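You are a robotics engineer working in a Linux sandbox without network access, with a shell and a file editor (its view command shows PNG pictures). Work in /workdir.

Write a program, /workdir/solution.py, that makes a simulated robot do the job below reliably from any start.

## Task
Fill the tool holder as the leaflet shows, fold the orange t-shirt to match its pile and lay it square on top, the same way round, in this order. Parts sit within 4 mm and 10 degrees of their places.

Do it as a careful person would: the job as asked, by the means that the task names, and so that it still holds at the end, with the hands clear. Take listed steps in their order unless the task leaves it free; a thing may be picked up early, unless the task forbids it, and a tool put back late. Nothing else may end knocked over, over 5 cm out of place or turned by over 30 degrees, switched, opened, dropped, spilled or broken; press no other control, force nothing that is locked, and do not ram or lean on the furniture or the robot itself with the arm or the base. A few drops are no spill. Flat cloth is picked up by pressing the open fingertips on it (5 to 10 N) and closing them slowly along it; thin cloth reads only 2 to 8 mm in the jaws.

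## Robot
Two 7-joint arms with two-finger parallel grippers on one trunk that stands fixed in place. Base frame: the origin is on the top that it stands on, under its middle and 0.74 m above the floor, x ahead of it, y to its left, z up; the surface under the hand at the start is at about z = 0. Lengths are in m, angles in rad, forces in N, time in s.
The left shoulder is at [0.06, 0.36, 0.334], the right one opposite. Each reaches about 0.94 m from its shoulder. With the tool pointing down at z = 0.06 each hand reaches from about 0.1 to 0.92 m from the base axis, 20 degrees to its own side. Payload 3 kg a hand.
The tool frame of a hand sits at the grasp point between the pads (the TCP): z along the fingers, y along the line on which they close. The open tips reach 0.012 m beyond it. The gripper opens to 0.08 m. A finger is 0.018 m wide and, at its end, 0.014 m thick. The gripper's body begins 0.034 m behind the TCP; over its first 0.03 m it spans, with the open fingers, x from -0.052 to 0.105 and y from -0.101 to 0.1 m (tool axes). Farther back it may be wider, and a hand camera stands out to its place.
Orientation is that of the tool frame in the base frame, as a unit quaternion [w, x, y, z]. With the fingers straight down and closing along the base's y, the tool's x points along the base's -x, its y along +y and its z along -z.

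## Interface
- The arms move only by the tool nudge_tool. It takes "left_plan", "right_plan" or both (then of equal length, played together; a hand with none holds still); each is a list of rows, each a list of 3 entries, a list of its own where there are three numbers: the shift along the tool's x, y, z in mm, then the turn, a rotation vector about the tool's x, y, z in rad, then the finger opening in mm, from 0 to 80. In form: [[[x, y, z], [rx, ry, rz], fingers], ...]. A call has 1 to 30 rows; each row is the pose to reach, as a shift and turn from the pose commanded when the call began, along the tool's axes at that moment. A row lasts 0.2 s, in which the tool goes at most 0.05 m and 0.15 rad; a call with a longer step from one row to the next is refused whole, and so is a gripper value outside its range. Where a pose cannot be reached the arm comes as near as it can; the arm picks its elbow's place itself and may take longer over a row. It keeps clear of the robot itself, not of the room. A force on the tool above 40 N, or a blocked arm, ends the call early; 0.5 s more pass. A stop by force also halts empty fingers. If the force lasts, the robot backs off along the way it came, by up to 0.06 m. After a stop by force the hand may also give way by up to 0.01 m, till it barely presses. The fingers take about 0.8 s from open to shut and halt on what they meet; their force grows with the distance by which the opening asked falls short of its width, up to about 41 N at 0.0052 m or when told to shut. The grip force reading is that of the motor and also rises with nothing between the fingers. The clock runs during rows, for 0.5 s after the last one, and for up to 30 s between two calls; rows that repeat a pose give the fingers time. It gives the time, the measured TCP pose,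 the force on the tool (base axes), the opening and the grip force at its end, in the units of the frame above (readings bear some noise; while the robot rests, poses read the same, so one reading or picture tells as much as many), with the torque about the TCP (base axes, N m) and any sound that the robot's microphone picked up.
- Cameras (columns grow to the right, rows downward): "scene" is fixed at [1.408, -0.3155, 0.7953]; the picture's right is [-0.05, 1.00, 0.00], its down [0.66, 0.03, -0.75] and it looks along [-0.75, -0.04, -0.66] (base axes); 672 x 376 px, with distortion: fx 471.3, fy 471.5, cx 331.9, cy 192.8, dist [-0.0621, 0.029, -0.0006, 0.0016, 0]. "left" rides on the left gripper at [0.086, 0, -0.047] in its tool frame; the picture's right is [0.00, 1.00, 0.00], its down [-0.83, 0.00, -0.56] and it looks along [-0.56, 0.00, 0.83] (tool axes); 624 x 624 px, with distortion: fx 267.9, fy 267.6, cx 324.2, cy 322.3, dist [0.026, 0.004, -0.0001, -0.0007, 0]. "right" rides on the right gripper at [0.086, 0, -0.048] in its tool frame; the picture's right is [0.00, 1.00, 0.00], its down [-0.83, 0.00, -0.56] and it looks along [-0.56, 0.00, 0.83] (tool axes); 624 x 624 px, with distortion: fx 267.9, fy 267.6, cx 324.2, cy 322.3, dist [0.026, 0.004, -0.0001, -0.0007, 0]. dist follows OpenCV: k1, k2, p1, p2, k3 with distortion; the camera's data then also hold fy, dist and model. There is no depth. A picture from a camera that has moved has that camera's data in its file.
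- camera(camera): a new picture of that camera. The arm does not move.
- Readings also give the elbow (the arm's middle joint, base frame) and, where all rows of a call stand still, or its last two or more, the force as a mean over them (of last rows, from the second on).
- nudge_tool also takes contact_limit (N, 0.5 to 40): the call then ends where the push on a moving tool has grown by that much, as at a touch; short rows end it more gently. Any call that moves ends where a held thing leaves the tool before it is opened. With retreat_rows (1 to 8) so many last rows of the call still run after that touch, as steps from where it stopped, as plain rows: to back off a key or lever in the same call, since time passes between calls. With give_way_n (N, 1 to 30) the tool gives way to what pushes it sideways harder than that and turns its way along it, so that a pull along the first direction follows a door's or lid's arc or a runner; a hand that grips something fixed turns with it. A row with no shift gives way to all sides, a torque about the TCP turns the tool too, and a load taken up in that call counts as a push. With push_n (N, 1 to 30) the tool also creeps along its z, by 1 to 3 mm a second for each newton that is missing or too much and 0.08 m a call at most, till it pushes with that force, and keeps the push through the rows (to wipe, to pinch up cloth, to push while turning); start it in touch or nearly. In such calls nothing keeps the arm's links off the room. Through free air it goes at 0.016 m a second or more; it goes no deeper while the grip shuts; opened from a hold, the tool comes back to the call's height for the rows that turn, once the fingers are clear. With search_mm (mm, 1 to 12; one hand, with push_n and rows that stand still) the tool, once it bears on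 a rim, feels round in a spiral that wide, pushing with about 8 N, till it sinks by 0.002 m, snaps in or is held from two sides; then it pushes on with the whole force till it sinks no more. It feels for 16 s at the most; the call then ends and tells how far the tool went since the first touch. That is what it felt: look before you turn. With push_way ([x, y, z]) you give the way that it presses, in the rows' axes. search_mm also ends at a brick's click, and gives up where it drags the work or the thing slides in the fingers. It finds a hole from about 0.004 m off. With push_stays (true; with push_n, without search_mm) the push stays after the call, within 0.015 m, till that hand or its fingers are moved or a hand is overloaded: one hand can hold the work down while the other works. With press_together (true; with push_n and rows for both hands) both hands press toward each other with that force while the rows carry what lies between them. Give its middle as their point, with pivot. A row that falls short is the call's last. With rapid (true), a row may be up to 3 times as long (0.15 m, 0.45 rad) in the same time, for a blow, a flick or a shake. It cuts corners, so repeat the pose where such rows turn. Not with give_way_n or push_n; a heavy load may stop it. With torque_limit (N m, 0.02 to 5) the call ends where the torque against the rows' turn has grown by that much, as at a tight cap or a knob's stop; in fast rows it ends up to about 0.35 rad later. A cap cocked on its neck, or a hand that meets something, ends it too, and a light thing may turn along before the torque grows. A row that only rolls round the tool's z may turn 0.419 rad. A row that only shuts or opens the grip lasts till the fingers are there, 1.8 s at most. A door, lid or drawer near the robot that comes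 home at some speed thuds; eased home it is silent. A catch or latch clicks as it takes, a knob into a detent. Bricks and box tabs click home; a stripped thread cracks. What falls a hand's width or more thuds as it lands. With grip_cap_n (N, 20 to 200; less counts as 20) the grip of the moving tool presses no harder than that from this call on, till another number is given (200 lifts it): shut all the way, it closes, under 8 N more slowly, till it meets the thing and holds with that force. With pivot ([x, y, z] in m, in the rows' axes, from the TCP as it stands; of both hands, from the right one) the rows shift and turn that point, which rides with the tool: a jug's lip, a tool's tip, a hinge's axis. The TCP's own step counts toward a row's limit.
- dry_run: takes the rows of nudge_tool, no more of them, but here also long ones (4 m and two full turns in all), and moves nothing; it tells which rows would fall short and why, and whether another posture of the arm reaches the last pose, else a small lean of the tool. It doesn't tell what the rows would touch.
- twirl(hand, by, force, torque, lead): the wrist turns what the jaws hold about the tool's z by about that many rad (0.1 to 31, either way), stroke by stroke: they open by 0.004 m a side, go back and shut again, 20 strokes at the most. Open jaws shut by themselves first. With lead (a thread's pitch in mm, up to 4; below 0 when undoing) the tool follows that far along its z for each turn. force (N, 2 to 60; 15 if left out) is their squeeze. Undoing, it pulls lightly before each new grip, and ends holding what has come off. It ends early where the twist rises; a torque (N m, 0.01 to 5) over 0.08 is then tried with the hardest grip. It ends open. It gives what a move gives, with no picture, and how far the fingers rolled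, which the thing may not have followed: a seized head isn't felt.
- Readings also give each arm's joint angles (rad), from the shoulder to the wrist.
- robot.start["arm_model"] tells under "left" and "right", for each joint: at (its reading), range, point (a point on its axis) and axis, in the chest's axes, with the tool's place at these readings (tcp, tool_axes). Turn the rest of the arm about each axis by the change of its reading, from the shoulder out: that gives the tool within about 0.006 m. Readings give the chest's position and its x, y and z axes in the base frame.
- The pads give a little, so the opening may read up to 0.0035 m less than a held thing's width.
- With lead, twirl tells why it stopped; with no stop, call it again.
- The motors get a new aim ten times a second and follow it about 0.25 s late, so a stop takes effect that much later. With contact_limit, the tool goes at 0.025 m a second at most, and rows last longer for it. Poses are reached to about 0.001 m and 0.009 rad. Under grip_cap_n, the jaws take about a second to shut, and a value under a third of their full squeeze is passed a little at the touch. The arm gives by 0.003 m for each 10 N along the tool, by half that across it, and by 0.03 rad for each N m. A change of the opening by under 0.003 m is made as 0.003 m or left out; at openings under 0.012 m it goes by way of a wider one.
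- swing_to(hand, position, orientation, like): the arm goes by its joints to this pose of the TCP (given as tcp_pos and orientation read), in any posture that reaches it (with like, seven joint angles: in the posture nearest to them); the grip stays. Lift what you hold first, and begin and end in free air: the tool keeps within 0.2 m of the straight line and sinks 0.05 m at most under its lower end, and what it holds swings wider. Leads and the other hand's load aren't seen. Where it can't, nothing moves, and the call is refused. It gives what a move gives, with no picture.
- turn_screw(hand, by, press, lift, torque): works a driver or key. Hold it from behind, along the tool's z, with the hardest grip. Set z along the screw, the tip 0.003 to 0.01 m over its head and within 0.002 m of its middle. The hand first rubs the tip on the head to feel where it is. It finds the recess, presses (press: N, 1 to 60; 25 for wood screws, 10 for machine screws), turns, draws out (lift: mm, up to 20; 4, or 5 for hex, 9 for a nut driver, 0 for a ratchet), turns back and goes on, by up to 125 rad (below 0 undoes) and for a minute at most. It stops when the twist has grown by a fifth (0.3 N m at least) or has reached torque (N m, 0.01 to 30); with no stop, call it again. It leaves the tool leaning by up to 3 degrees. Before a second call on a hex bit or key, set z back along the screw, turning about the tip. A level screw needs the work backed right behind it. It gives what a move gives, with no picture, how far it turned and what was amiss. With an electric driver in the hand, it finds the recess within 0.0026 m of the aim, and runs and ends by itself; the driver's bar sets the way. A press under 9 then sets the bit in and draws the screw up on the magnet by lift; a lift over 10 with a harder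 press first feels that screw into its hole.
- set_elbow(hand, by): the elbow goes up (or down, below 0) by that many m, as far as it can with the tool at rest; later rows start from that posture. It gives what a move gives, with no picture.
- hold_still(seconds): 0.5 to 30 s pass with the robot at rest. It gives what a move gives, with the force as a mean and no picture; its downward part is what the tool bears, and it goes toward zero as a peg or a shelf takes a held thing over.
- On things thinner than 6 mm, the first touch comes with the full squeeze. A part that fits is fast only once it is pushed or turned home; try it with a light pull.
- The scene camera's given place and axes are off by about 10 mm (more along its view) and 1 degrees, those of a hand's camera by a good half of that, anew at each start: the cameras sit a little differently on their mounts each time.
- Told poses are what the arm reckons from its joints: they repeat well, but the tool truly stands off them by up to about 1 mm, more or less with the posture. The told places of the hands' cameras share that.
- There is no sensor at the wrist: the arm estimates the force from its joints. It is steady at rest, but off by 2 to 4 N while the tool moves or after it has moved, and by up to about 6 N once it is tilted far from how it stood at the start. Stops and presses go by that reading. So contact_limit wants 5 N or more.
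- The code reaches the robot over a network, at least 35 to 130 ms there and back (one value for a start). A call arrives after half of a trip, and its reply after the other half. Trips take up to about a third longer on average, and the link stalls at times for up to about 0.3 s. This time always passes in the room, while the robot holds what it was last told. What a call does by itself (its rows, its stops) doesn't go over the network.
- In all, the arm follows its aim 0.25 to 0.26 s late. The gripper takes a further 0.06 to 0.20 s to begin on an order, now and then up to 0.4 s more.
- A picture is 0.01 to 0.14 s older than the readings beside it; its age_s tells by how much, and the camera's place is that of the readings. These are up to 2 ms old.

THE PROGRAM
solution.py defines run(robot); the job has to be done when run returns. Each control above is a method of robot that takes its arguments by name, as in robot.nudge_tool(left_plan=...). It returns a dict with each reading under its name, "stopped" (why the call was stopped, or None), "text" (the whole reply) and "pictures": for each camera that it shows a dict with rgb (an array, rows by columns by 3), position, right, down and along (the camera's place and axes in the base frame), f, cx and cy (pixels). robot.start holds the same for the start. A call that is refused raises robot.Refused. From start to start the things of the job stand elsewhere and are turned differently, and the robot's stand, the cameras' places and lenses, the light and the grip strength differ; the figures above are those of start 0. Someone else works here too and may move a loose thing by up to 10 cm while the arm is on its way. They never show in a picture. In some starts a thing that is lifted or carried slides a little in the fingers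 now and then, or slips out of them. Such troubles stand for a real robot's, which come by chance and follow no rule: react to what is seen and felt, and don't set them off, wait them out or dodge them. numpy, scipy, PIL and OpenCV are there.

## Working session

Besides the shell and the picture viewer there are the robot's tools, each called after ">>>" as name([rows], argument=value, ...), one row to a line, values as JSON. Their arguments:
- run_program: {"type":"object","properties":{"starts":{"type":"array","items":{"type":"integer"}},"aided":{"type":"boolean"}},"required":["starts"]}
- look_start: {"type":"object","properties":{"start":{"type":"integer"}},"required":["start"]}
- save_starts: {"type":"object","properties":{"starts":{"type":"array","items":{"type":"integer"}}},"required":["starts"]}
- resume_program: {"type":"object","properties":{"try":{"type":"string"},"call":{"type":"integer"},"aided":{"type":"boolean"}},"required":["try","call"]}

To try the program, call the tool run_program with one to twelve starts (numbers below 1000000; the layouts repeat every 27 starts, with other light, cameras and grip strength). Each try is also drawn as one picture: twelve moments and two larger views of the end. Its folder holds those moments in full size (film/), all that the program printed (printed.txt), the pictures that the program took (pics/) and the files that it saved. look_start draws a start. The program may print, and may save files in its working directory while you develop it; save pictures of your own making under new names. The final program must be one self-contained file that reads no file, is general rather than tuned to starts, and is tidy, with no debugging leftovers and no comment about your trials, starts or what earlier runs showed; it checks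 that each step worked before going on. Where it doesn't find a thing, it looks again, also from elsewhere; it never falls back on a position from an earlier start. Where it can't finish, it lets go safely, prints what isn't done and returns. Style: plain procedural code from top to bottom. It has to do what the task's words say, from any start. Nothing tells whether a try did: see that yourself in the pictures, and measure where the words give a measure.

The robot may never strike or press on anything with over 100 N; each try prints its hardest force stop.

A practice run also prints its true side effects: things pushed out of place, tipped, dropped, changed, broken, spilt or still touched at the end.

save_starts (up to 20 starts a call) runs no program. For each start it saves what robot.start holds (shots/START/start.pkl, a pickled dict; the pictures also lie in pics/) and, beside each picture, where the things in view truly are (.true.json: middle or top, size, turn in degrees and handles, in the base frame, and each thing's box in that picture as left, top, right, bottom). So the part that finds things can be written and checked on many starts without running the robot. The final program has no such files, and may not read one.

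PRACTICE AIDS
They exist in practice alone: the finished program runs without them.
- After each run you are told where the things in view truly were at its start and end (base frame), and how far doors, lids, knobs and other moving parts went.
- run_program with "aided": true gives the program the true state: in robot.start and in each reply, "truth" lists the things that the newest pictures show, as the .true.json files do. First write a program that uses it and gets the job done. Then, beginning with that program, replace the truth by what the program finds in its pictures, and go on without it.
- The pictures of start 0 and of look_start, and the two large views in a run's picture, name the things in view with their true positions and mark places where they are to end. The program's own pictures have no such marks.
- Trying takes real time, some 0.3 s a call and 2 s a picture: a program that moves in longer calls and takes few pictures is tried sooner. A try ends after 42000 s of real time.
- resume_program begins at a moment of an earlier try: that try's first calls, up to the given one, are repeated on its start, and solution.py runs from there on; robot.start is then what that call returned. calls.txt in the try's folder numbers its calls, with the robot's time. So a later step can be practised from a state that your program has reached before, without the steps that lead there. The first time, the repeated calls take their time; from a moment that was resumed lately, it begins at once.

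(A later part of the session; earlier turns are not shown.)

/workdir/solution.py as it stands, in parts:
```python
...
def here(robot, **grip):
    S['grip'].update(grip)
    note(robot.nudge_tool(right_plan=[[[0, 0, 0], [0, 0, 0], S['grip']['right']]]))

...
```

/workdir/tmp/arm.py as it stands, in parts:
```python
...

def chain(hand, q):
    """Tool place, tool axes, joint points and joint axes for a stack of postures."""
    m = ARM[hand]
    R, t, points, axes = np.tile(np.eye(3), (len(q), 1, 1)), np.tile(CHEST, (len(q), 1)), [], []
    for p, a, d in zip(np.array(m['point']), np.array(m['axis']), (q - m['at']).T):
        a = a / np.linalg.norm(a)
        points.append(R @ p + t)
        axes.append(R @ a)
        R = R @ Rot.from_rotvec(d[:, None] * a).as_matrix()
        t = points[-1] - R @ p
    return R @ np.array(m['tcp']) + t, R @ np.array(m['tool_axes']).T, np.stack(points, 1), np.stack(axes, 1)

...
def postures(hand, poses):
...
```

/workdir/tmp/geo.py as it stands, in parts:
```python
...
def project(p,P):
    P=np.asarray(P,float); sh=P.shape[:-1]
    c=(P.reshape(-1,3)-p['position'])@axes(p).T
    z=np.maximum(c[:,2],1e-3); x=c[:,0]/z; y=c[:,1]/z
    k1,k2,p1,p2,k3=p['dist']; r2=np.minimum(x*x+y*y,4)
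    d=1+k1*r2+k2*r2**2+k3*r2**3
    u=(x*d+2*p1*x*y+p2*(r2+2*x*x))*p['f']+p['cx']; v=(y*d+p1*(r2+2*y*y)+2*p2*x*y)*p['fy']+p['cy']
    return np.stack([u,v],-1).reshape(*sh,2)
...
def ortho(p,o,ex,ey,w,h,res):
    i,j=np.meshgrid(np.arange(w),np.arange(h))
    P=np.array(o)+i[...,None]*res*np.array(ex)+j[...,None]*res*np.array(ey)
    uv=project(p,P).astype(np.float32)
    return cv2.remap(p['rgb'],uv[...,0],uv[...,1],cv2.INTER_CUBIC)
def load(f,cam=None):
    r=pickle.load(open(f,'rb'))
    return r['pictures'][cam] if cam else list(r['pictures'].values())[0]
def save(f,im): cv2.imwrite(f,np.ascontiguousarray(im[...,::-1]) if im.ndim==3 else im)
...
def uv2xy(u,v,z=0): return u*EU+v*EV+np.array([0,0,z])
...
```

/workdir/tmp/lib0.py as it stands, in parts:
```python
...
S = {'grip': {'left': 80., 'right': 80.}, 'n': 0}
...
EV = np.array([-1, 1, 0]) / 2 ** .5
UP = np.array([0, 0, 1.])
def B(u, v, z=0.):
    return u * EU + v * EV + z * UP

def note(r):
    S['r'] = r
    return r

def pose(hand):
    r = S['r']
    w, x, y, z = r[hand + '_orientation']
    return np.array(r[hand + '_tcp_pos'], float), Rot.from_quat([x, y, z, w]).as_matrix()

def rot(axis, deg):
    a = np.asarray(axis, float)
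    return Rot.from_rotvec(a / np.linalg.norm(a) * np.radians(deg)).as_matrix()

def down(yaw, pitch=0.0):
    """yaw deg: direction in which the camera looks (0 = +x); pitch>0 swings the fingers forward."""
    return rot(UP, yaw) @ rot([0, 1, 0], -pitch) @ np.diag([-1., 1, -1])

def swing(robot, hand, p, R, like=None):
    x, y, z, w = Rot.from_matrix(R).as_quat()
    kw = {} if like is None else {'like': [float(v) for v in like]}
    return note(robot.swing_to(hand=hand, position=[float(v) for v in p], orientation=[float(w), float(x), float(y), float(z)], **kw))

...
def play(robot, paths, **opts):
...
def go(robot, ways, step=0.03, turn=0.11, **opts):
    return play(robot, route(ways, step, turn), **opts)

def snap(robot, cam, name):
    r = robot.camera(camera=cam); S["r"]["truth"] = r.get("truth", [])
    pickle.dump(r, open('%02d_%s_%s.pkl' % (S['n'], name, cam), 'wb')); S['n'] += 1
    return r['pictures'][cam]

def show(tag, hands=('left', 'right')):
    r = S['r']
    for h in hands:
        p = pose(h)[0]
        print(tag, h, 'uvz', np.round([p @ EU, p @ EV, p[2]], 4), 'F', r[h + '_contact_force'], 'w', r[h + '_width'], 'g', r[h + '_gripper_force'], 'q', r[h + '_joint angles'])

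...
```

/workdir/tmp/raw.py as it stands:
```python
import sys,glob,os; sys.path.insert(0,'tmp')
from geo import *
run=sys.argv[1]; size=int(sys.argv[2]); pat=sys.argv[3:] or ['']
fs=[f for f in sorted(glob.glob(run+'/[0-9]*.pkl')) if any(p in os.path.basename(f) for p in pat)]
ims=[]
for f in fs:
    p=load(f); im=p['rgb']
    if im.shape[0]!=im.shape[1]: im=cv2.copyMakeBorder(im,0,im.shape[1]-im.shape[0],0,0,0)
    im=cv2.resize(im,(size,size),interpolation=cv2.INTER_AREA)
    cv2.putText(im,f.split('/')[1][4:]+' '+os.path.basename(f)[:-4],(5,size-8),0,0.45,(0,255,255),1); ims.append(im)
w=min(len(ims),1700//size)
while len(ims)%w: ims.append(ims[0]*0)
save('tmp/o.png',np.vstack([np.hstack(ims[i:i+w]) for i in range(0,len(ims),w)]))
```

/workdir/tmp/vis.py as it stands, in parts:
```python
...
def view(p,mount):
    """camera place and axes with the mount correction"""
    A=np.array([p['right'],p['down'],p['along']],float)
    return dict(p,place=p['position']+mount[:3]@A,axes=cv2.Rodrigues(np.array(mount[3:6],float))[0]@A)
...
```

```bash
cd /workdir; python3 - <<'E'
src=open('tmp/lib0.py').read()
arm=open('tmp/arm.py').read()
arm=arm[arm.index('def chain'):]
extra='''

def aim2(robot, hand, p, R):
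    q, c = postures(hand, [(p, R)])
    return swing(robot, hand, p, R, q[0])

def thing(name):
    for t in S['r'].get('truth', []):
        if t['name'] == name:
            return t

def settle(robot, hand, p, R, w=None):
    go(robot, {hand: [(p, R, w)]}, step=0.02)
    for k in range(2):
        P, Q = pose(hand)
        e = np.linalg.norm(P - p), Rot.from_matrix(Q.T @ R).magnitude()
        print('   settle', np.round(e, 4))
        if e[0] < 0.0003 and e[1] < 0.003: break
        go(robot, {hand: [(p, R, w)]})
'''
open('tmp/lib1.py','w').write(src+'\n'+arm+extra)
E
cat tmp/lib1.py > solution.py; cat >> solution.py <<'E'

def run(robot):
    note(robot.start)
    h = 'right'
    aim2(robot, 'left', B(0.55, -0.05, 0.3), down(0))
    aim2(robot, h, np.array([0.68, -0.42, 0.25]), down(0))
    snap(robot, h, 'over')
    T = {t['name']: t for t in S['r']['truth']}
    for name, hole, off, half, r in (('white crayon', B(0.110, -0.9351), 0.02, 0.056, 0.0087), ('black crayon', B(0.110, -0.8881), 0.02, 0.056, 0.0087), ('plumb bob', B(0.110, -0.835), 0.025, 0.0445, 0.0125)):
        t = T[name]; a = t['yaw'] - 90; d = rot(UP, a)[:, 0]
        c = np.array(t['centre']); c[2] = r
        p = c + d * off; p[2] = 0.0165
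        R = down(a + 180, 18)
        aim2(robot, h, p + UP * 0.14, R)
        go(robot, {h: [(p + UP * 0.05, R, 40)]})
        snap(robot, h, 'hover')
        settle(robot, h, p, R)
        show('at', [h])
        P, Q = pose(h)
        foot, axis = Q.T @ (c - d * half - P), Q.T @ d
        play(robot, {h: [(P, Q, 0)]})
        show('shut', [h]); snap(robot, h, 'shut')
        go(robot, {h: [(P + UP * 0.17,)]})
        show('lifted', [h]); snap(robot, h, 'lifted')
        R = down(135, -72)
        R = Rot.align_vectors([UP], [R @ axis])[0].as_matrix() @ R
        p = hole + UP * 0.056 - R @ foot
        aim2(robot, h, p + UP * 0.1, R)
        snap(robot, h, 'high')
        settle(robot, h, p, R)
        show('above', [h]); snap(robot, h, 'above'); snap(robot, 'scene', 'above'); print(thing(name), hole)
        r_ = go(robot, {h: [(p - UP * 0.012,)]}, step=0.002, contact_limit=5)
        show('touch', [h])
        P, Q = pose(h)
        r_ = play(robot, {h: [(P, Q, 0)] * 3}, push_n=8, push_way=(Q.T @ -UP).tolist(), search_mm=5)
        print(r_['text']); show('search', [h]); snap(robot, h, 'search'); print(thing(name))
        P, Q = pose(h)
        play(robot, {h: [(P, Q, 35)]})
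        go(robot, {h: [(P + EV * 0.03 + UP * 0.03,), (P + EV * 0.08 + UP * 0.12,)]})
        snap(robot, h, 'done'); print(thing(name))
E
```

```text
(no output)
```

>>> run_program(starts=[2], aided=true)

```text
start 2: the program ran to its end; ended at 141 s after 72 calls; force stops 0; side effects: none; picture: runs/028_start2/film.png
truly, at the start (base frame, m): chalk reel middle [0.88, -0.347, 0.016], turned 143.0 degrees; pocket tape middle [0.802, -0.402, 0.015], turned 140.0 degrees; plumb bob middle [0.751, -0.324, 0.013], turned 132.0 degrees; white crayon middle [0.741, -0.263, 0.009], turned 135.0 degrees; black crayon middle [0.661, -0.269, 0.009], turned 133.0 degrees; chalk flask middle [0.9, -0.477, 0.051], turned 157.0 degrees; orange t-shirt middle [0.418, -0.19, 0.002], its own corners (two of the hem, then the upper outer ends) [[0.473, 0.122, 0.002], [0.73, -0.136, 0.003], [0.522, -0.474, 0.003], [0.134, -0.086, 0.003]], the middle of its top edge [0.259, -0.349, 0.002], 100% lying open; tool holder leaflet middle [0.52, -0.769, 0.133], turned 137.0 degrees
truly, at the end (base frame, m): chalk reel middle [0.88, -0.347, 0.016], turned 143.0 degrees; pocket tape middle [0.802, -0.402, 0.015], turned 140.0 degrees; plumb bob middle [0.669, -0.515, 0.048], turned 44.0 degrees; white crayon middle [0.738, -0.583, 0.064], turned 46.0 degrees; black crayon middle [0.705, -0.55, 0.064], turned 46.0 degrees; chalk flask middle [0.9, -0.477, 0.051], turned 157.0 degrees; orange t-shirt middle [0.418, -0.19, 0.002], its own corners (two of the hem, then the upper outer ends) [[0.473, 0.122, 0.002], [0.73, -0.136, 0.003], [0.522, -0.474, 0.003], [0.134, -0.086, 0.003]], the middle of its top edge [0.259, -0.349, 0.002], 100% lying open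; tool holder leaflet middle [0.52, -0.769, 0.133], turned 137.0 degrees; folded orange t-shirt middle [0.165, 0.164, 0.031], turned 130.0 degrees; folded orange t-shirt middle [0.166, 0.167, 0.01], turned 127.0 degrees
0.55, 0.064], 'size': [0.02, 0.017, 0.112], 'yaw': 46.0, 'tilt': 0, 'foot_top_z': [0.008, 0.12]}
   settle [0.0012 0.0057]
   settle [0.001  0.0051]
at right uvz [ 0.3265 -0.7618  0.0168] F [-1.4, -1.1, 0.4] w 0.0394 g 0.0 q [-0.372, 1.382, 0.965, 1.014, -1.129, 1.494, -3.377]
shut right uvz [ 0.3265 -0.7616  0.0166] F [-1.0, -0.9, 0.2] w 0.0286 g 21.8 q [-0.372, 1.381, 0.963, 1.016, -1.129, 1.492, -3.384]
lifted right uvz [ 0.3268 -0.7614  0.1869] F [-0.5, -1.3, -3.5] w 0.0286 g 21.5 q [-0.426, 1.159, 1.101, 1.051, -1.051, 1.716, -3.407]
   settle [0.0015 0.0036]
   settle [0.0006 0.0083]
above right uvz [ 0.109  -0.8304  0.1246] F [1.5, -0.3, -1.7] w 0.0286 g 22.2 q [-0.206, 0.487, 0.099, 2.203, -2.306, 0.953, -0.379]
{'name': 'plumb bob', 'centre': [0.668, -0.513, 0.1], 'size': [0.029, 0.025, 0.089], 'yaw': 44.0, 'tilt': 0, 'foot_top_z': [0.055, 0.144]} [ 0.66821591 -0.51265242  0.        ]
touch right uvz [ 0.11   -0.8311  0.1131] F [0.4, -0.6, -1.8] w 0.0286 g 21.8 q [-0.202, 0.517, 0.098, 2.19, -2.314, 0.965, -0.367]
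clock: 136.9
left_tcp_pos: [0.4242, 0.3533, 0.3003]
left_orientation: [0.0, 0.001, 1.0, 0.001]
left_contact_force: [1.2, 0.3, -1.2]
left_mean force: [1.29, 0.4, -1.49]
left_torque: [0.06, 0.17, 0.01]
left_width: 0.0801
left_gripper_force: 0.0
left_joint angles: [0.044, -0.538, -0.024, 2.684, -0.017, 0.993, 0.03]
left_elbow: [-0.0311, 0.3661, 0.6477]
right_tcp_pos: [0.6682, -0.5133, 0.075]
right_orientation: [0.224, 0.76, -0.322, 0.518]
right_contact_force: [-0.5, -2.4, 6.0]
right_mean force: [1.12, -2.06, 4.86]
right_torque: [0.64, 0.81, 0.07]
right_width: 0.0286
right_gripper_force: 22.3
right_joint angles: [-0.187, 0.611, 0.072, 2.124, -2.293, 0.927, -0.365]
right_elbow: [0.305, -0.401, 0.5459]
right joints allow a turn about the tool's z of: [3.142, -5.061]
the right tool went since the first touch: [0.0024, -0.0036, -0.0047]
chest position: [-0.0001, -0.0001, 0.3341]
chest axes: [[1.0, 0.0, 0.0001], [0.0, 1.0, -0.0001], [-0.0001, 0.0001, 1.0]]
search right uvz [ 0.1095 -0.8354  0.075 ] F [-0.5, -2.4, 6.0] w 0.0286 g 22.3 q [-0.187, 0.611, 0.072, 2.124, -2.293, 0.927, -0.365]
{'name': 'plumb bob', 'centre': [0.669, -0.515, 0.049], 'size': [0.029, 0.025, 0.089], 'yaw': 44.0, 'tilt': 6, 'foot_top_z': [0.004, 0.095]}
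  short right 0.0052 0.017 [] [-0.117, 0.201, 0.113, 2.421, -2.089, 0.911, -0.506]
{'name': 'plumb bob', 'centre': [0.669, -0.515, 0.048], 'size': [0.029, 0.025, 0.089], 'yaw': 44.0, 'tilt': 7, 'foot_top_z': [0.003, 0.094]}
```

```bash
cd /workdir; grep -v -E '^(left_|chest|right_(orient|torque|joint|elbow|width|grip))' runs/028_start2/printed.txt | cut -c1-220 | head -90; python3 tmp/raw.py runs/028_start2 420 hover shut above_right search done
```

```text
   settle [0.001  0.0009]
   settle [0.0007 0.0009]
at right uvz [ 0.3571 -0.7099  0.0164] F [-0.9, -1.8, 0.9] w 0.0399 g 0.0 q [-0.302, 1.33, 0.911, 1.089, -1.07, 1.447, -3.332]
shut right uvz [ 0.3571 -0.7099  0.0164] F [-0.8, -1.9, 1.0] w 0.0185 g 22.0 q [-0.302, 1.33, 0.911, 1.087, -1.07, 1.449, -3.332]
lifted right uvz [ 0.357  -0.7094  0.187 ] F [0.1, -1.4, -0.7] w 0.0185 g 21.9 q [-0.353, 1.087, 1.021, 1.124, -0.955, 1.658, -3.368]
   settle [0.0009 0.0059]
   settle [0.0007 0.0031]
above right uvz [ 0.109  -0.928   0.1315] F [1.1, -0.7, -0.6] w 0.0185 g 22.0 q [-0.246, 0.632, 0.017, 1.904, -2.334, 0.78, -0.461]
{'name': 'white crayon', 'centre': [0.739, -0.585, 0.113], 'size': [0.02, 0.017, 0.112], 'yaw': 45.0, 'tilt': 0, 'foot_top_z': [0.057, 0.169]} [ 0.7389973  -0.58343381  0.        ]
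touch right uvz [ 0.1103 -0.9269  0.1187] F [0.3, -0.4, 1.1] w 0.0185 g 21.9 q [-0.243, 0.66, 0.017, 1.895, -2.34, 0.796, -0.443]
clock: 46.7
right_tcp_pos: [0.7323, -0.5757, 0.0838]
right_contact_force: [-8.3, -9.8, 10.5]
right_mean force: [0.87, -1.79, 7.3]
right joints allow a turn about the tool's z of: [3.142, -4.887]
the right tool went since the first touch: [-0.0014, 0.002, -0.0007]
search right uvz [ 0.1107 -0.9249  0.0838] F [-8.3, -9.8, 10.5] w 0.0185 g 22.2 q [-0.222, 0.731, -0.005, 1.861, -2.363, 0.787, -0.415]
{'name': 'white crayon', 'centre': [0.738, -0.582, 0.064], 'size': [0.02, 0.017, 0.112], 'yaw': 46.0, 'tilt': 1, 'foot_top_z': [0.008, 0.12]}
  short right 0.0078 0.019 [] [-0.145, 0.326, 0.005, 2.203, -2.236, 0.785, -0.506]
{'name': 'white crayon', 'centre': [0.738, -0.583, 0.064], 'size': [0.02, 0.017, 0.112], 'yaw': 46.0, 'tilt': 0, 'foot_top_z': [0.008, 0.12]}
   settle [0.0003 0.0049]
   settle [0.0004 0.0093]
at right uvz [ 0.2967 -0.6585  0.0163] F [-0.4, -2.3, 0.0] w 0.0405 g 0.1 q [-0.36, 1.009, 0.696, 1.585, -0.838, 1.166, -3.217]
shut right uvz [ 0.2968 -0.6585  0.0164] F [-0.2, -2.2, -0.1] w 0.0185 g 22.2 q [-0.36, 1.009, 0.696, 1.585, -0.838, 1.168, -3.217]
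lifted right uvz [ 0.2974 -0.6582  0.1859] F [0.1, -1.3, -0.3] w 0.0185 g 21.9 q [-0.447, 0.728, 0.838, 1.614, -0.66, 1.381, -3.313]
   settle [0.0009 0.004 ]
   settle [0.001  0.0028]
above right uvz [ 0.1095 -0.8813  0.1313] F [0.1, -1.1, 1.2] w 0.0185 g 21.9 q [-0.229, 0.552, 0.056, 2.059, -2.337, 0.867, -0.415]
{'name': 'black crayon', 'centre': [0.707, -0.551, 0.111], 'size': [0.02, 0.017, 0.112], 'yaw': 45.0, 'tilt': 0, 'foot_top_z': [0.055, 0.167]} [ 0.70576328 -0.55019979  0.        ]
touch right uvz [ 0.1098 -0.8807  0.12  ] F [0.2, -1.6, 1.5] w 0.0185 g 22.0 q [-0.225, 0.576, 0.056, 2.053, -2.346, 0.881, -0.4]
clock: 91.5
right_tcp_pos: [0.6985, -0.5422, 0.085]
right_contact_force: [-0.8, -10.8, 7.9]
right_mean force: [1.19, -0.87, 8.16]
right joints allow a turn about the tool's z of: [3.142, -4.887]
the right tool went since the first touch: [-0.002, 0.0026, -0.0002]
search right uvz [ 0.1105 -0.8773  0.085 ] F [-0.8, -10.8, 7.9] w 0.0185 g 22.2 q [-0.204, 0.649, 0.031, 2.028, -2.396, 0.887, -0.353]
{'name': 'black crayon', 'centre': [0.705, -0.548, 0.065], 'size': [0.02, 0.017, 0.112], 'yaw': 47.0, 'tilt': 2, 'foot_top_z': [0.008, 0.121]}
  short right 0.0072 0.019 [] [-0.134, 0.236, 0.058, 2.34, -2.241, 0.845, -0.471]
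{'name': 'black crayon', 'centre': [0.705, -0.55, 0.064], 'size': [0.02, 0.017, 0.112], 'yaw': 46.0, 'tilt': 0, 'foot_top_z': [0.008, 0.12]}
   settle [0.0012 0.0057]
   settle [0.001  0.0051]
at right uvz [ 0.3265 -0.7618  0.0168] F [-1.4, -1.1, 0.4] w 0.0394 g 0.0 q [-0.372, 1.382, 0.965, 1.014, -1.129, 1.494, -3.377]
shut right uvz [ 0.3265 -0.7616  0.0166] F [-1.0, -0.9, 0.2] w 0.0286 g 21.8 q [-0.372, 1.381, 0.963, 1.016, -1.129, 1.492, -3.384]
lifted right uvz [ 0.3268 -0.7614  0.1869] F [-0.5, -1.3, -3.5] w 0.0286 g 21.5 q [-0.426, 1.159, 1.101, 1.051, -1.051, 1.716, -3.407]
   settle [0.0015 0.0036]
   settle [0.0006 0.0083]
above right uvz [ 0.109  -0.8304  0.1246] F [1.5, -0.3, -1.7] w 0.0286 g 22.2 q [-0.206, 0.487, 0.099, 2.203, -2.306, 0.953, -0.379]
{'name': 'plumb bob', 'centre': [0.668, -0.513, 0.1], 'size': [0.029, 0.025, 0.089], 'yaw': 44.0, 'tilt': 0, 'foot_top_z': [0.055, 0.144]} [ 0.66821591 -0.51265242  0.        ]
touch right uvz [ 0.11   -0.8311  0.1131] F [0.4, -0.6, -1.8] w 0.0286 g 21.8 q [-0.202, 0.517, 0.098, 2.19, -2.314, 0.965, -0.367]
clock: 136.9
right_tcp_pos: [0.6682, -0.5133, 0.075]
right_contact_force: [-0.5, -2.4, 6.0]
right_mean force: [1.12, -2.06, 4.86]
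right joints allow a turn about the tool's z of: [3.142, -5.061]
the right tool went since the first touch: [0.0024, -0.0036, -0.0047]
search right uvz [ 0.1095 -0.8354  0.075 ] F [-0.5, -2.4, 6.0] w 0.0286 g 22.3 q [-0.187, 0.611, 0.072, 2.124, -2.293, 0.927, -0.365]
{'name': 'plumb bob', 'centre': [0.669, -0.515, 0.049], 'size': [0.029, 0.025, 0.089], 'yaw': 44.0, 'tilt': 6, 'foot_top_z': [0.004, 0.095]}
  short right 0.0052 0.017 [] [-0.117, 0.201, 0.113, 2.421, -2.089, 0.911, -0.506]
{'name': 'plumb bob', 'centre': [0.669, -0.515, 0.048], 'size': [0.029, 0.025, 0.089], 'yaw': 44.0, 'tilt': 7, 'foot_top_z': [0.003, 0.094]}
```

View /workdir/tmp/o.png

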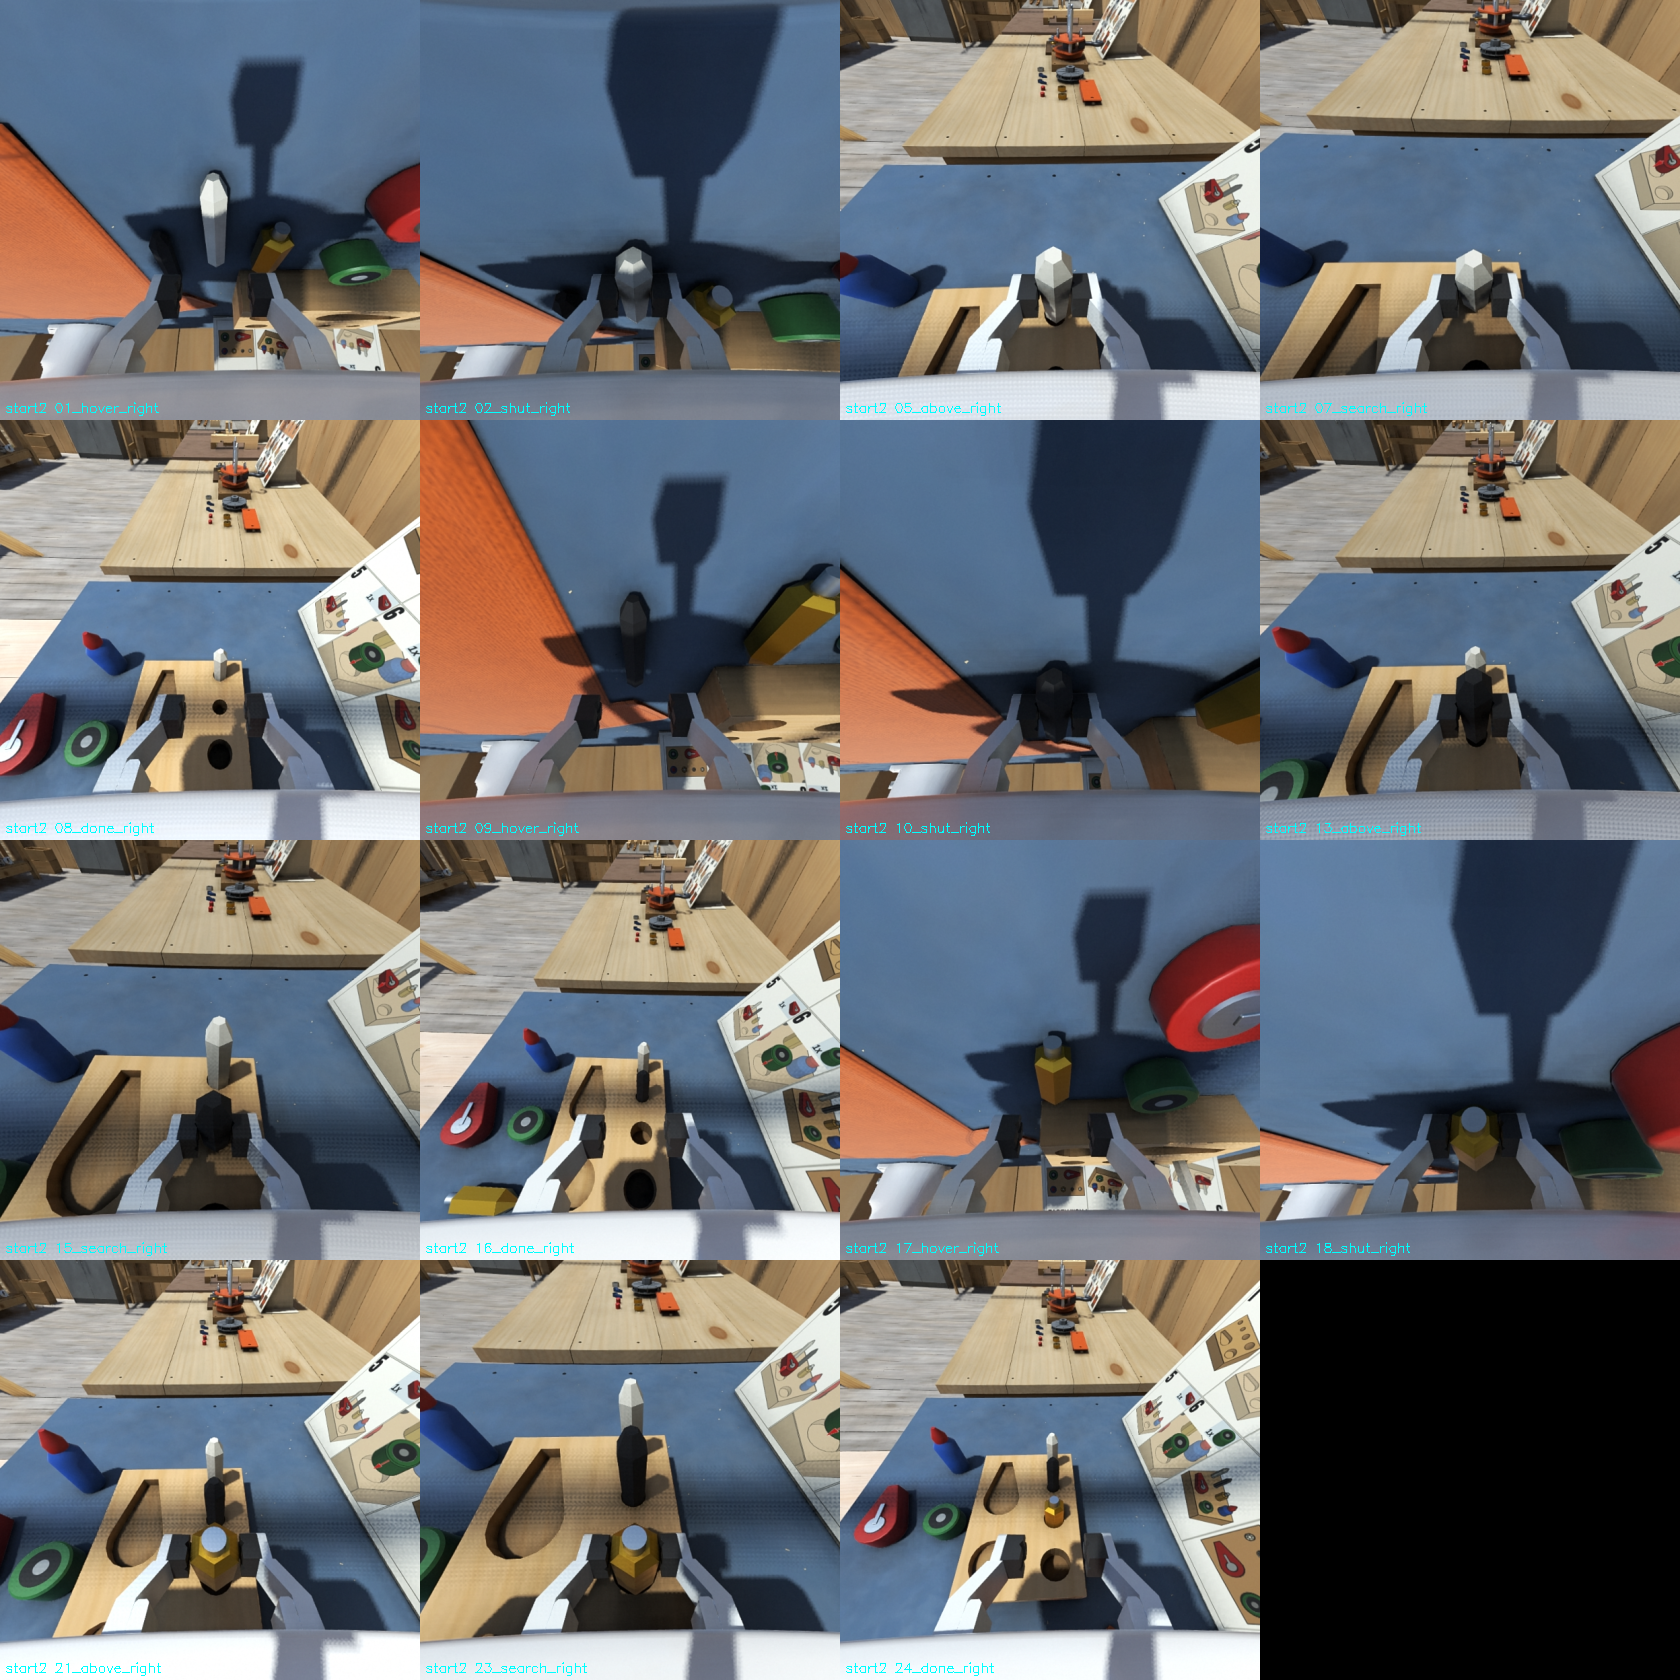

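```bash
cd /workdir; cat tmp/lib1.py > solution.py; cat >> solution.py <<'E'

def run(robot):
    h = 'right'
    here(robot, right=35)
    c = np.array([0.9, -0.477, 0])
    R = down(-20 + 180, -50)
    p = c + UP * 0.06
    aim2(robot, h, p + UP * 0.1 - R[:, 2] * 0.05, R)
    snap(robot, h, 'hover')
    go(robot, {h: [(p - R[:, 2] * 0.06, R, 60)]})
    snap(robot, h, 'near')
    settle(robot, h, p, R)
    P, Q = pose(h)
    foot, axis = Q.T @ (c - P), Q.T @ UP
    play(robot, {h: [(P, Q, 0)]})
    show('shut', [h]); snap(robot, h, 'shut')
    go(robot, {h: [(P + UP * 0.09,)]})
    R = down(135, -50)
    R = Rot.align_vectors([UP], [R @ axis])[0].as_matrix() @ R
    hole = B(0.110, -0.775)
    p = hole + UP * 0.056 - R @ foot
    go(robot, {h: [(p + B(0.1, 0.0, 0.03), R), (p + UP * 0.03,)]})
    settle(robot, h, p, R)
    show('above', [h]); snap(robot, h, 'above'); print(thing('chalk flask'), hole)
    go(robot, {h: [(p - UP * 0.06,)]}, step=0.004, contact_limit=6)
    show('touch', [h]); snap(robot, h, 'touch'); print(thing('chalk flask'))
    P, Q = pose(h)
    if P[2] > p[2] - 0.015:
        r_ = play(robot, {h: [(P, Q, 0)] * 3}, push_n=8, push_way=(Q.T @ -UP).tolist(), search_mm=5)
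        print([l for l in r_['text'].split('\n') if 'went' in l]); show('search', [h]); snap(robot, h, 'search'); print(thing('chalk flask'))
    P, Q = pose(h)
    play(robot, {h: [(P, Q, 55)]})
    go(robot, {h: [(P + EV * 0.04 + UP * 0.03,), (P + EV * 0.08 + UP * 0.12,)]})
    snap(robot, h, 'done'); print(thing('chalk flask'))
    for yaw in (45, 135):
        aim2(robot, h, B(0.3, -0.45, 0.25), down(yaw))
        RL = down(135, -90) @ rot([0, 1, 0], 34)
        aim2(robot, 'left', B(0.3, -0.22, 0.3), RL)
        snap(robot, 'left', 'hand%d' % yaw)
    aim2(robot, 'left', B(0.55, -0.05, 0.3), down(0))
    aim2(robot, h, B(0.36, -0.80, 0.12), down(150, -25))
    snap(robot, h, 'reel')
    aim2(robot, h, B(0.36, -0.80, 0.10), down(-20, 20))
    snap(robot, h, 'reel')
E
```

```text
(no output)
```

>>> resume_program(try="028_start2", call=72, aided=true)

```text
start 2: the program crashed; ended at 169 s after 23 calls; force stops 0; side effects: none; picture: runs/029_start2/film.png
truly, at the start (base frame, m): chalk reel middle [0.88, -0.347, 0.016], turned 143.0 degrees; pocket tape middle [0.802, -0.402, 0.015], turned 140.0 degrees; plumb bob middle [0.751, -0.324, 0.013], turned 132.0 degrees; white crayon middle [0.741, -0.263, 0.009], turned 135.0 degrees; black crayon middle [0.661, -0.269, 0.009], turned 133.0 degrees; chalk flask middle [0.9, -0.477, 0.051], turned 157.0 degrees; orange t-shirt middle [0.418, -0.19, 0.002], its own corners (two of the hem, then the upper outer ends) [[0.473, 0.122, 0.002], [0.73, -0.136, 0.003], [0.522, -0.474, 0.003], [0.134, -0.086, 0.003]], the middle of its top edge [0.259, -0.349, 0.002], 100% lying open; tool holder leaflet middle [0.52, -0.769, 0.133], turned 137.0 degrees
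truly, at the end (base frame, m): chalk reel middle [0.88, -0.347, 0.016], turned 143.0 degrees; pocket tape middle [0.802, -0.402, 0.015], turned 140.0 degrees; plumb bob middle [0.669, -0.515, 0.048], turned 44.0 degrees; white crayon middle [0.738, -0.583, 0.064], turned 46.0 degrees; black crayon middle [0.705, -0.55, 0.064], turned 46.0 degrees; chalk flask middle [0.625, -0.47, 0.059], turned 132.0 degrees; orange t-shirt middle [0.418, -0.19, 0.002], its own corners (two of the hem, then the upper outer ends) [[0.473, 0.122, 0.002], [0.73, -0.136, 0.003], [0.522, -0.474, 0.003], [0.134, -0.086, 0.003]], the middle of its top edge [0.259, -0.349, 0.002], 100% lying open; folded orange t-shirt middle [0.165, 0.164, 0.031], turned 130.0 degrees; folded orange t-shirt middle [0.166, 0.167, 0.01], turned 127.0 degrees
   settle [0.0003 0.0038]
   settle [0.0004 0.0069]
shut right uvz [ 0.2995 -0.973   0.0594] F [-0.1, 0.3, 1.4] w 0.0354 g 22.1 q [0.103, 1.237, -0.403, 1.236, -0.194, -0.122, -2.459]
   settle [0.0009 0.0041]
   settle [0.0005 0.0041]
above right uvz [ 0.1105 -0.7753  0.1146] F [1.3, -1.8, -0.5] w 0.0354 g 22.3 q [0.955, 0.888, -0.972, 2.436, 0.215, -0.335, -2.196]
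{'name': 'chalk flask', 'centre': [0.626, -0.47, 0.107], 'size': [0.036, 0.036, 0.102], 'yaw': 132.0, 'tilt': 0, 'foot_top_z': [0.055, 0.158]} [ 0.6257895  -0.47022601  0.        ]
  stopped: stopped in row 15 (right hand): the force on the tool changed by as much as was asked; the commanded pose now lies on the row's line, as far along as the tool got
touch right uvz [ 0.1092 -0.7749  0.0671] F [0.7, -1.7, 1.3] w 0.0354 g 21.4 q [0.887, 1.005, -0.883, 2.386, 0.225, -0.394, -2.126]
{'name': 'chalk flask', 'centre': [0.625, -0.471, 0.059], 'size': [0.036, 0.036, 0.102], 'yaw': 132.0, 'tilt': 0, 'foot_top_z': [0.008, 0.11]}
{'name': 'chalk flask', 'centre': [0.625, -0.47, 0.059], 'size': [0.036, 0.036, 0.102], 'yaw': 132.0, 'tilt': 0, 'foot_top_z': [0.008, 0.11]}
Traceback (most recent call last):
  File "solution.py", line 274, in run
    aim2(robot, 'left', B(0.3, -0.22, 0.3), RL)
    ~~~~^^^^^^^^^^^^^^^^^^^^^^^^^^^^^^^^^^^^^^^
  File "solution.py", line 222, in aim2
    return swing(robot, hand, p, R, q[0])
  File "solution.py", line 32, in swing
    return note(robot.swing_to(hand=hand, position=[float(v) for v in p], orientation=[float(w), float(x), float(y), float(z)], **kw))
                ~~~~~~~~~~~~~~^^^^^^^^^^^^^^^^^^^^^^^^^^^^^^^^^^^^^^^^^^^^^^^^^^^^^^^^^^^^^^^^^^^^^^^^^^^^^^^^^^^^^^^^^^^^^^^^^^^^^^^
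Refused: it found no way there; nothing moved
```

```bash
cd /workdir; d=$(ls -td runs/* | head -1); python3 tmp/raw.py $d 560 hover shut above done hand reel; tail -1 $d/calls.txt
```

```text
94 169.1 s swing_to
```

View /workdir/tmp/o.png

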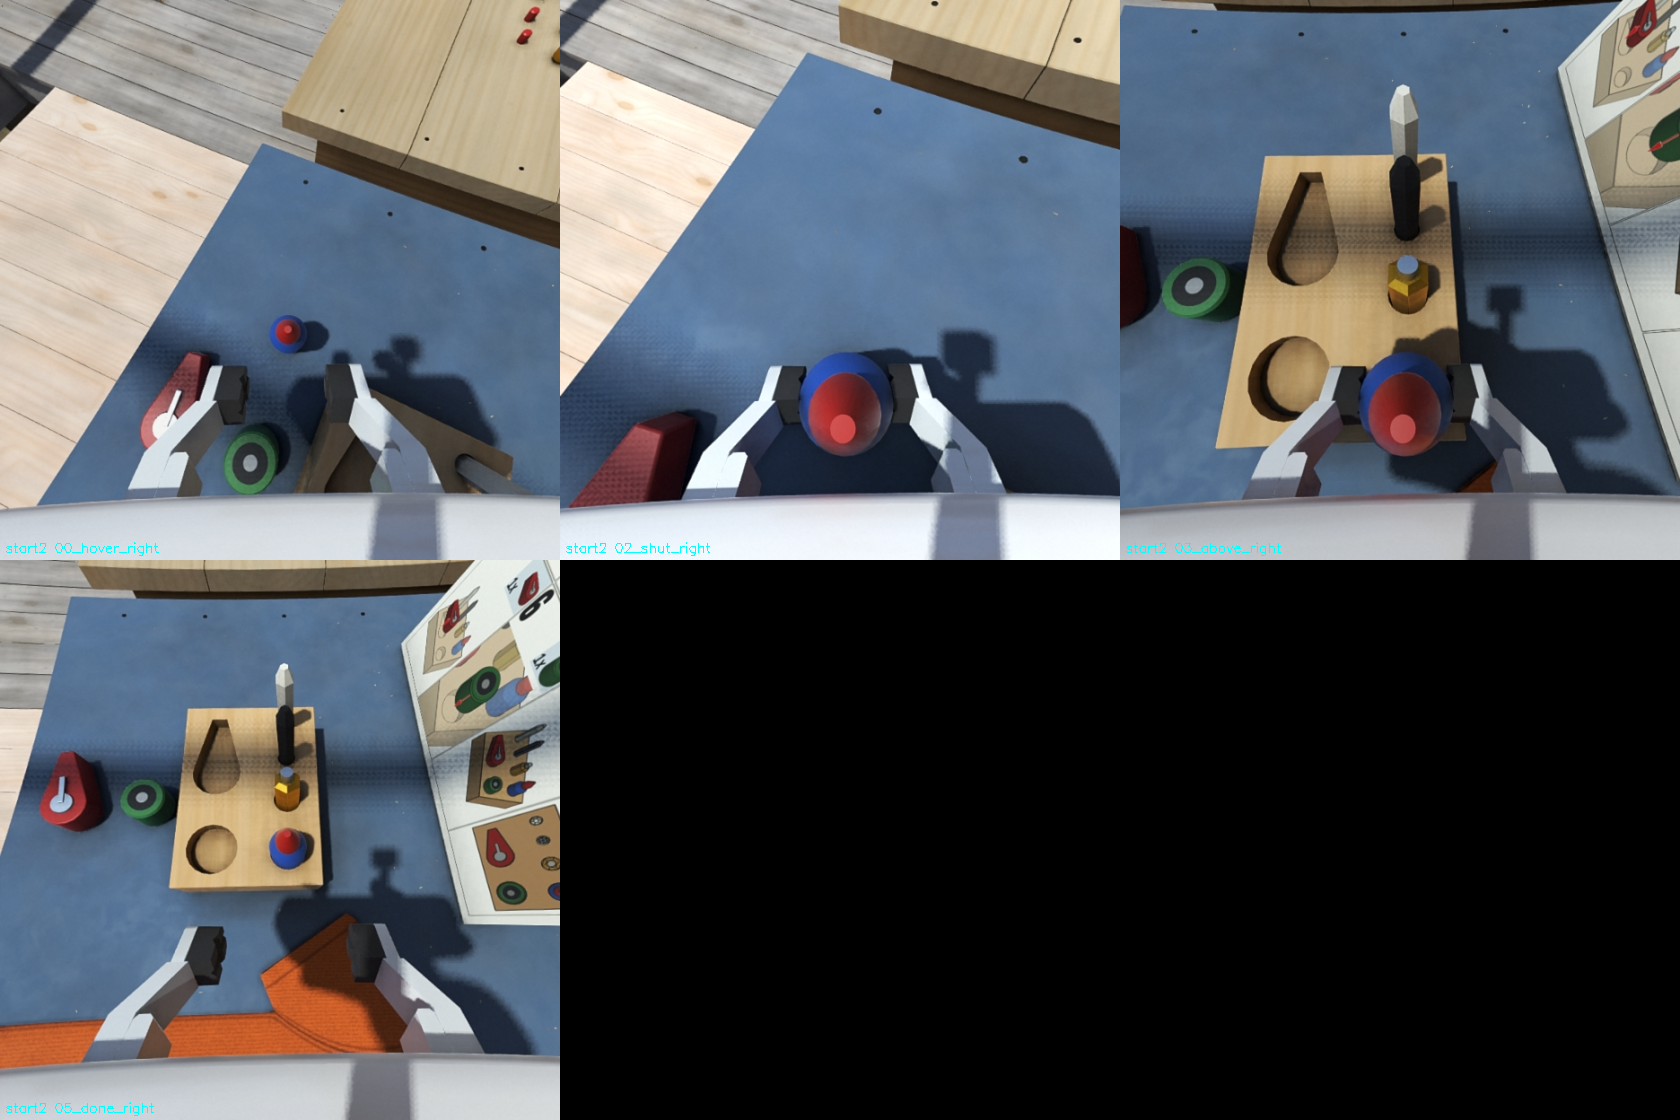

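```bash
cd /workdir; cat tmp/lib1.py > solution.py; cat >> solution.py <<'E'

def run(robot):
    h = 'right'
    here(robot, right=55)
    aim2(robot, 'left', B(0.3, -0.18, 0.25), down(-45, 30))
    for yaw in (45, 135, -45):
        aim2(robot, h, B(0.3, -0.42, 0.16), down(yaw))
        snap(robot, 'left', 'hand%d' % yaw); pickle.dump(pose(h), open('pose%d.pk' % yaw, 'wb'))
    aim2(robot, 'left', B(0.55, -0.05, 0.3), down(0))
    aim2(robot, h, B(0.37, -0.85, 0.08), down(140, -35))
    snap(robot, h, 'reel')
    aim2(robot, h, B(0.35, -0.82, 0.08), down(-20, 15))
    snap(robot, h, 'reel')
    aim2(robot, h, B(0.19, -0.83, 0.14), down(135, -35))
    snap(robot, h, 'pocket')
E
```

```text
(no output)
```

>>> resume_program(try="029_start2", call=93, aided=true)

```text
start 2: the program ran to its end; ended at 197 s after 15 calls; force stops 0; side effects: none; picture: runs/030_start2/film.png
truly, at the start (base frame, m): chalk reel middle [0.88, -0.347, 0.016], turned 143.0 degrees; pocket tape middle [0.802, -0.402, 0.015], turned 140.0 degrees; plumb bob middle [0.751, -0.324, 0.013], turned 132.0 degrees; white crayon middle [0.741, -0.263, 0.009], turned 135.0 degrees; black crayon middle [0.661, -0.269, 0.009], turned 133.0 degrees; chalk flask middle [0.9, -0.477, 0.051], turned 157.0 degrees; orange t-shirt middle [0.418, -0.19, 0.002], its own corners (two of the hem, then the upper outer ends) [[0.473, 0.122, 0.002], [0.73, -0.136, 0.003], [0.522, -0.474, 0.003], [0.134, -0.086, 0.003]], the middle of its top edge [0.259, -0.349, 0.002], 100% lying open; tool holder leaflet middle [0.52, -0.769, 0.133], turned 137.0 degrees
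truly, at the end (base frame, m): chalk reel middle [0.88, -0.347, 0.016], turned 143.0 degrees; pocket tape middle [0.802, -0.402, 0.015], turned 140.0 degrees; plumb bob middle [0.669, -0.515, 0.048], turned 44.0 degrees; white crayon middle [0.738, -0.583, 0.064], turned 46.0 degrees; black crayon middle [0.705, -0.55, 0.064], turned 46.0 degrees; chalk flask middle [0.626, -0.47, 0.059], turned 132.0 degrees; orange t-shirt middle [0.418, -0.19, 0.002], its own corners (two of the hem, then the upper outer ends) [[0.473, 0.122, 0.002], [0.73, -0.136, 0.003], [0.522, -0.474, 0.003], [0.134, -0.086, 0.003]], the middle of its top edge [0.259, -0.349, 0.002], 100% lying open; tool holder leaflet middle [0.52, -0.769, 0.133], turned 137.0 degrees; folded orange t-shirt middle [0.165, 0.164, 0.031], turned 130.0 degrees; folded orange t-shirt middle [0.166, 0.167, 0.01], turned 127.0 degrees
```

```bash
cd /workdir; d=$(ls -td runs/* | head -1); python3 tmp/raw.py $d 560; tail -1 $d/calls.txt; ls $d
```

```text
108 197.0 s camera
00_hand45_left.pkl
01_hand135_left.pkl
02_hand-45_left.pkl
03_reel_right.pkl
04_reel_right.pkl
05_pocket_right.pkl
calls.txt
film
film.png
pics
pose-45.pk
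pose135.pk
pose45.pk
printed.txt
solution.py
```

View /workdir/tmp/o.png

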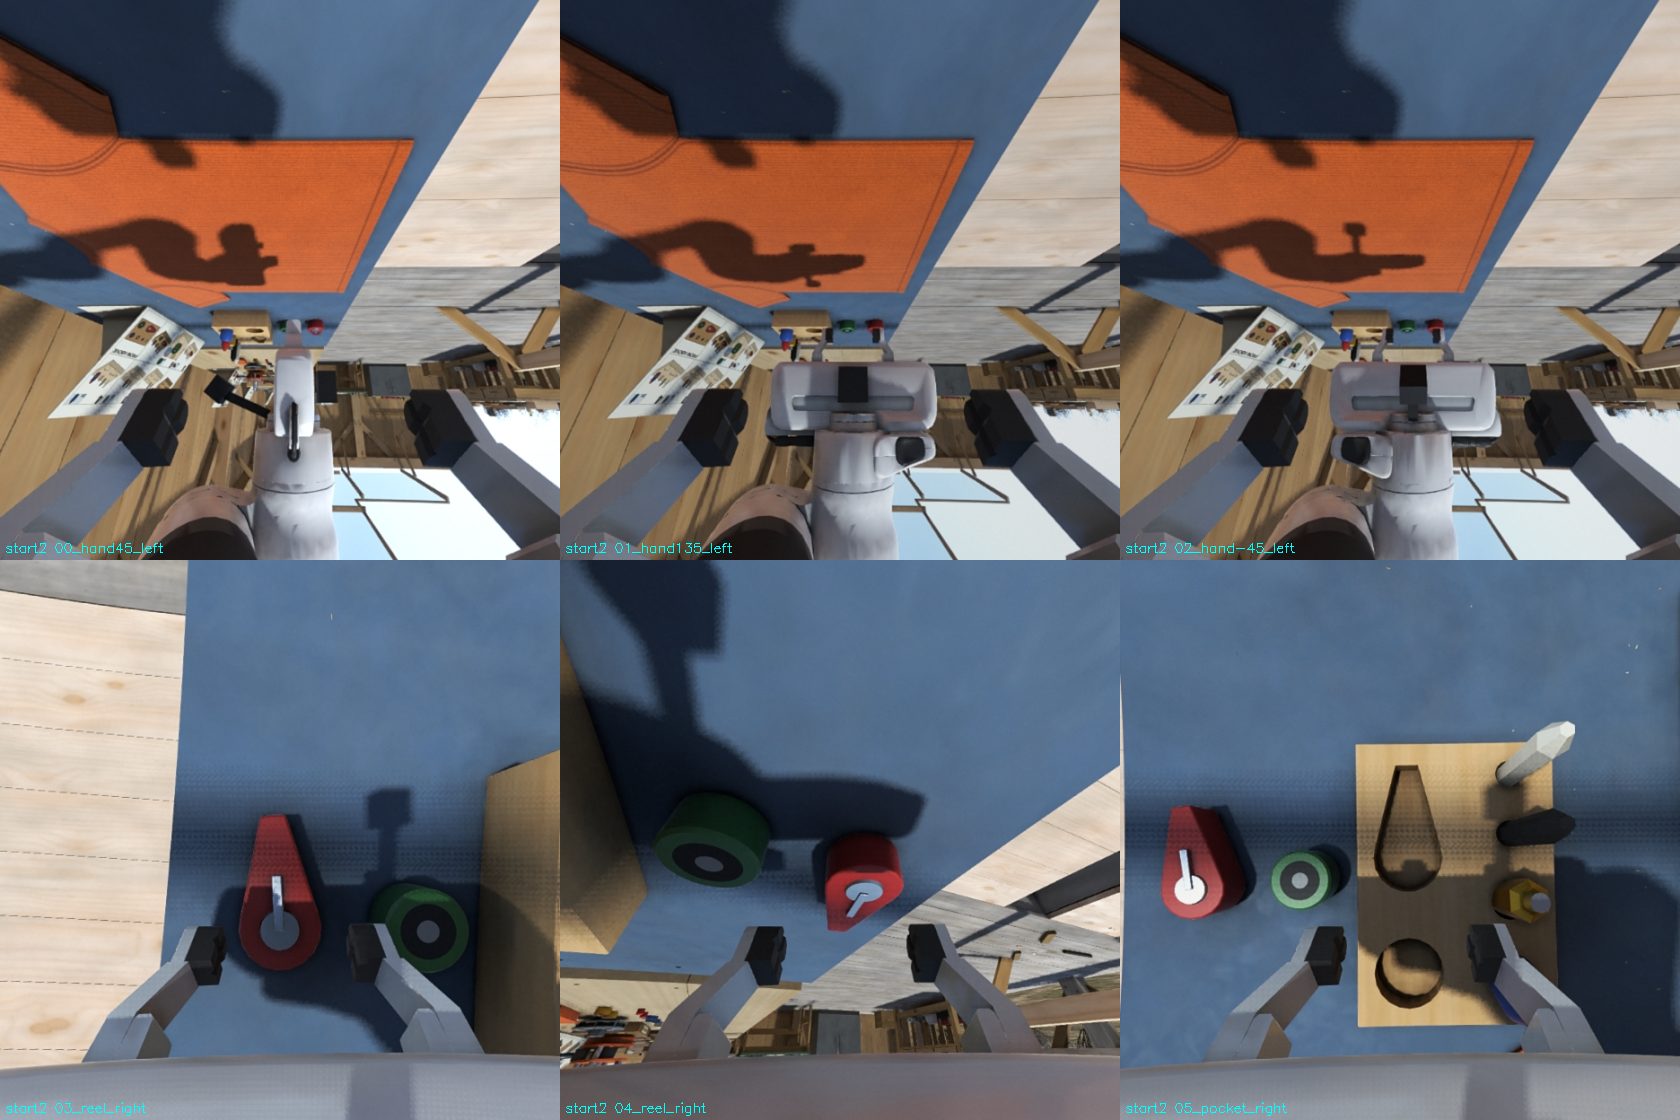

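```bash
cd /workdir; python3 - <<'E'
import sys; sys.path.insert(0,'tmp')
import pickle, numpy as np, cv2
import geo, vis
from geo import save, load
d='runs/030_start2/'
def grid(im,x0,y0,res,step=0.01):
    h,w=im.shape[:2]
    for x in np.arange(np.ceil(x0/step)*step,x0+w*res,step):
        for y in np.arange(np.ceil(y0/step)*step,y0+h*res,step):
            big=abs(x*20-round(x*20))<1e-6 and abs(y*20-round(y*20))<1e-6
            cv2.drawMarker(im,(int((x-x0)/res),int((y-y0)/res)),(255,255,0) if big else (0,255,255),0,9 if big else 2,1)
    return im
ims=[]
p=load(d+'00_hand45_left.pkl'); P,Q=pickle.load(open(d+'pose45.pk','rb'))
res=0.0005
for yy in (0,0.09):
    im=geo.ortho(p,P+Q@[-0.1,yy,-0.2],Q[:,0],Q[:,2],480,480,res).copy(); ims.append(grid(im,-0.1,-0.2,res))
p=load(d+'02_hand-45_left.pkl'); P,Q=pickle.load(open(d+'pose-45.pk','rb'))
im=geo.ortho(p,P+Q@[0.015,-0.12,-0.2],Q[:,1],Q[:,2],480,480,res).copy(); ims.append(grid(im,-0.12,-0.2,res))
M=pickle.load(open('tmp/mounts.pkl','rb'))[2]
def top(f,c,yaw,z,res=0.00025):
    cam=vis.view(load(d+f),M); a=np.radians(yaw); ex=np.array([np.cos(a),np.sin(a),0]); ey=np.array([np.sin(a),-np.cos(a),0])
    i,j=np.meshgrid(np.arange(480)-240,np.arange(480)-240)
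    uv=vis.project(cam,np.array([c[0],c[1],z])+i[...,None]*res*ex+j[...,None]*res*ey).astype(np.float32)
    return grid(cv2.remap(cam['rgb'],uv[...,0],uv[...,1],cv2.INTER_CUBIC),-240*res,-240*res,res)
ims.append(top('03_reel_right.pkl',(0.88,-0.347),143,0.029))
ims.append(top('05_pocket_right.pkl',geo.uv2xy(0.19,-0.893),135,0.05))
ims.append(top('03_reel_right.pkl',(0.802,-0.402),143,0.029))
save('tmp/o.png',np.vstack([np.hstack(ims[:3]),np.hstack(ims[3:])]))
E
```

```text
(no output)
```

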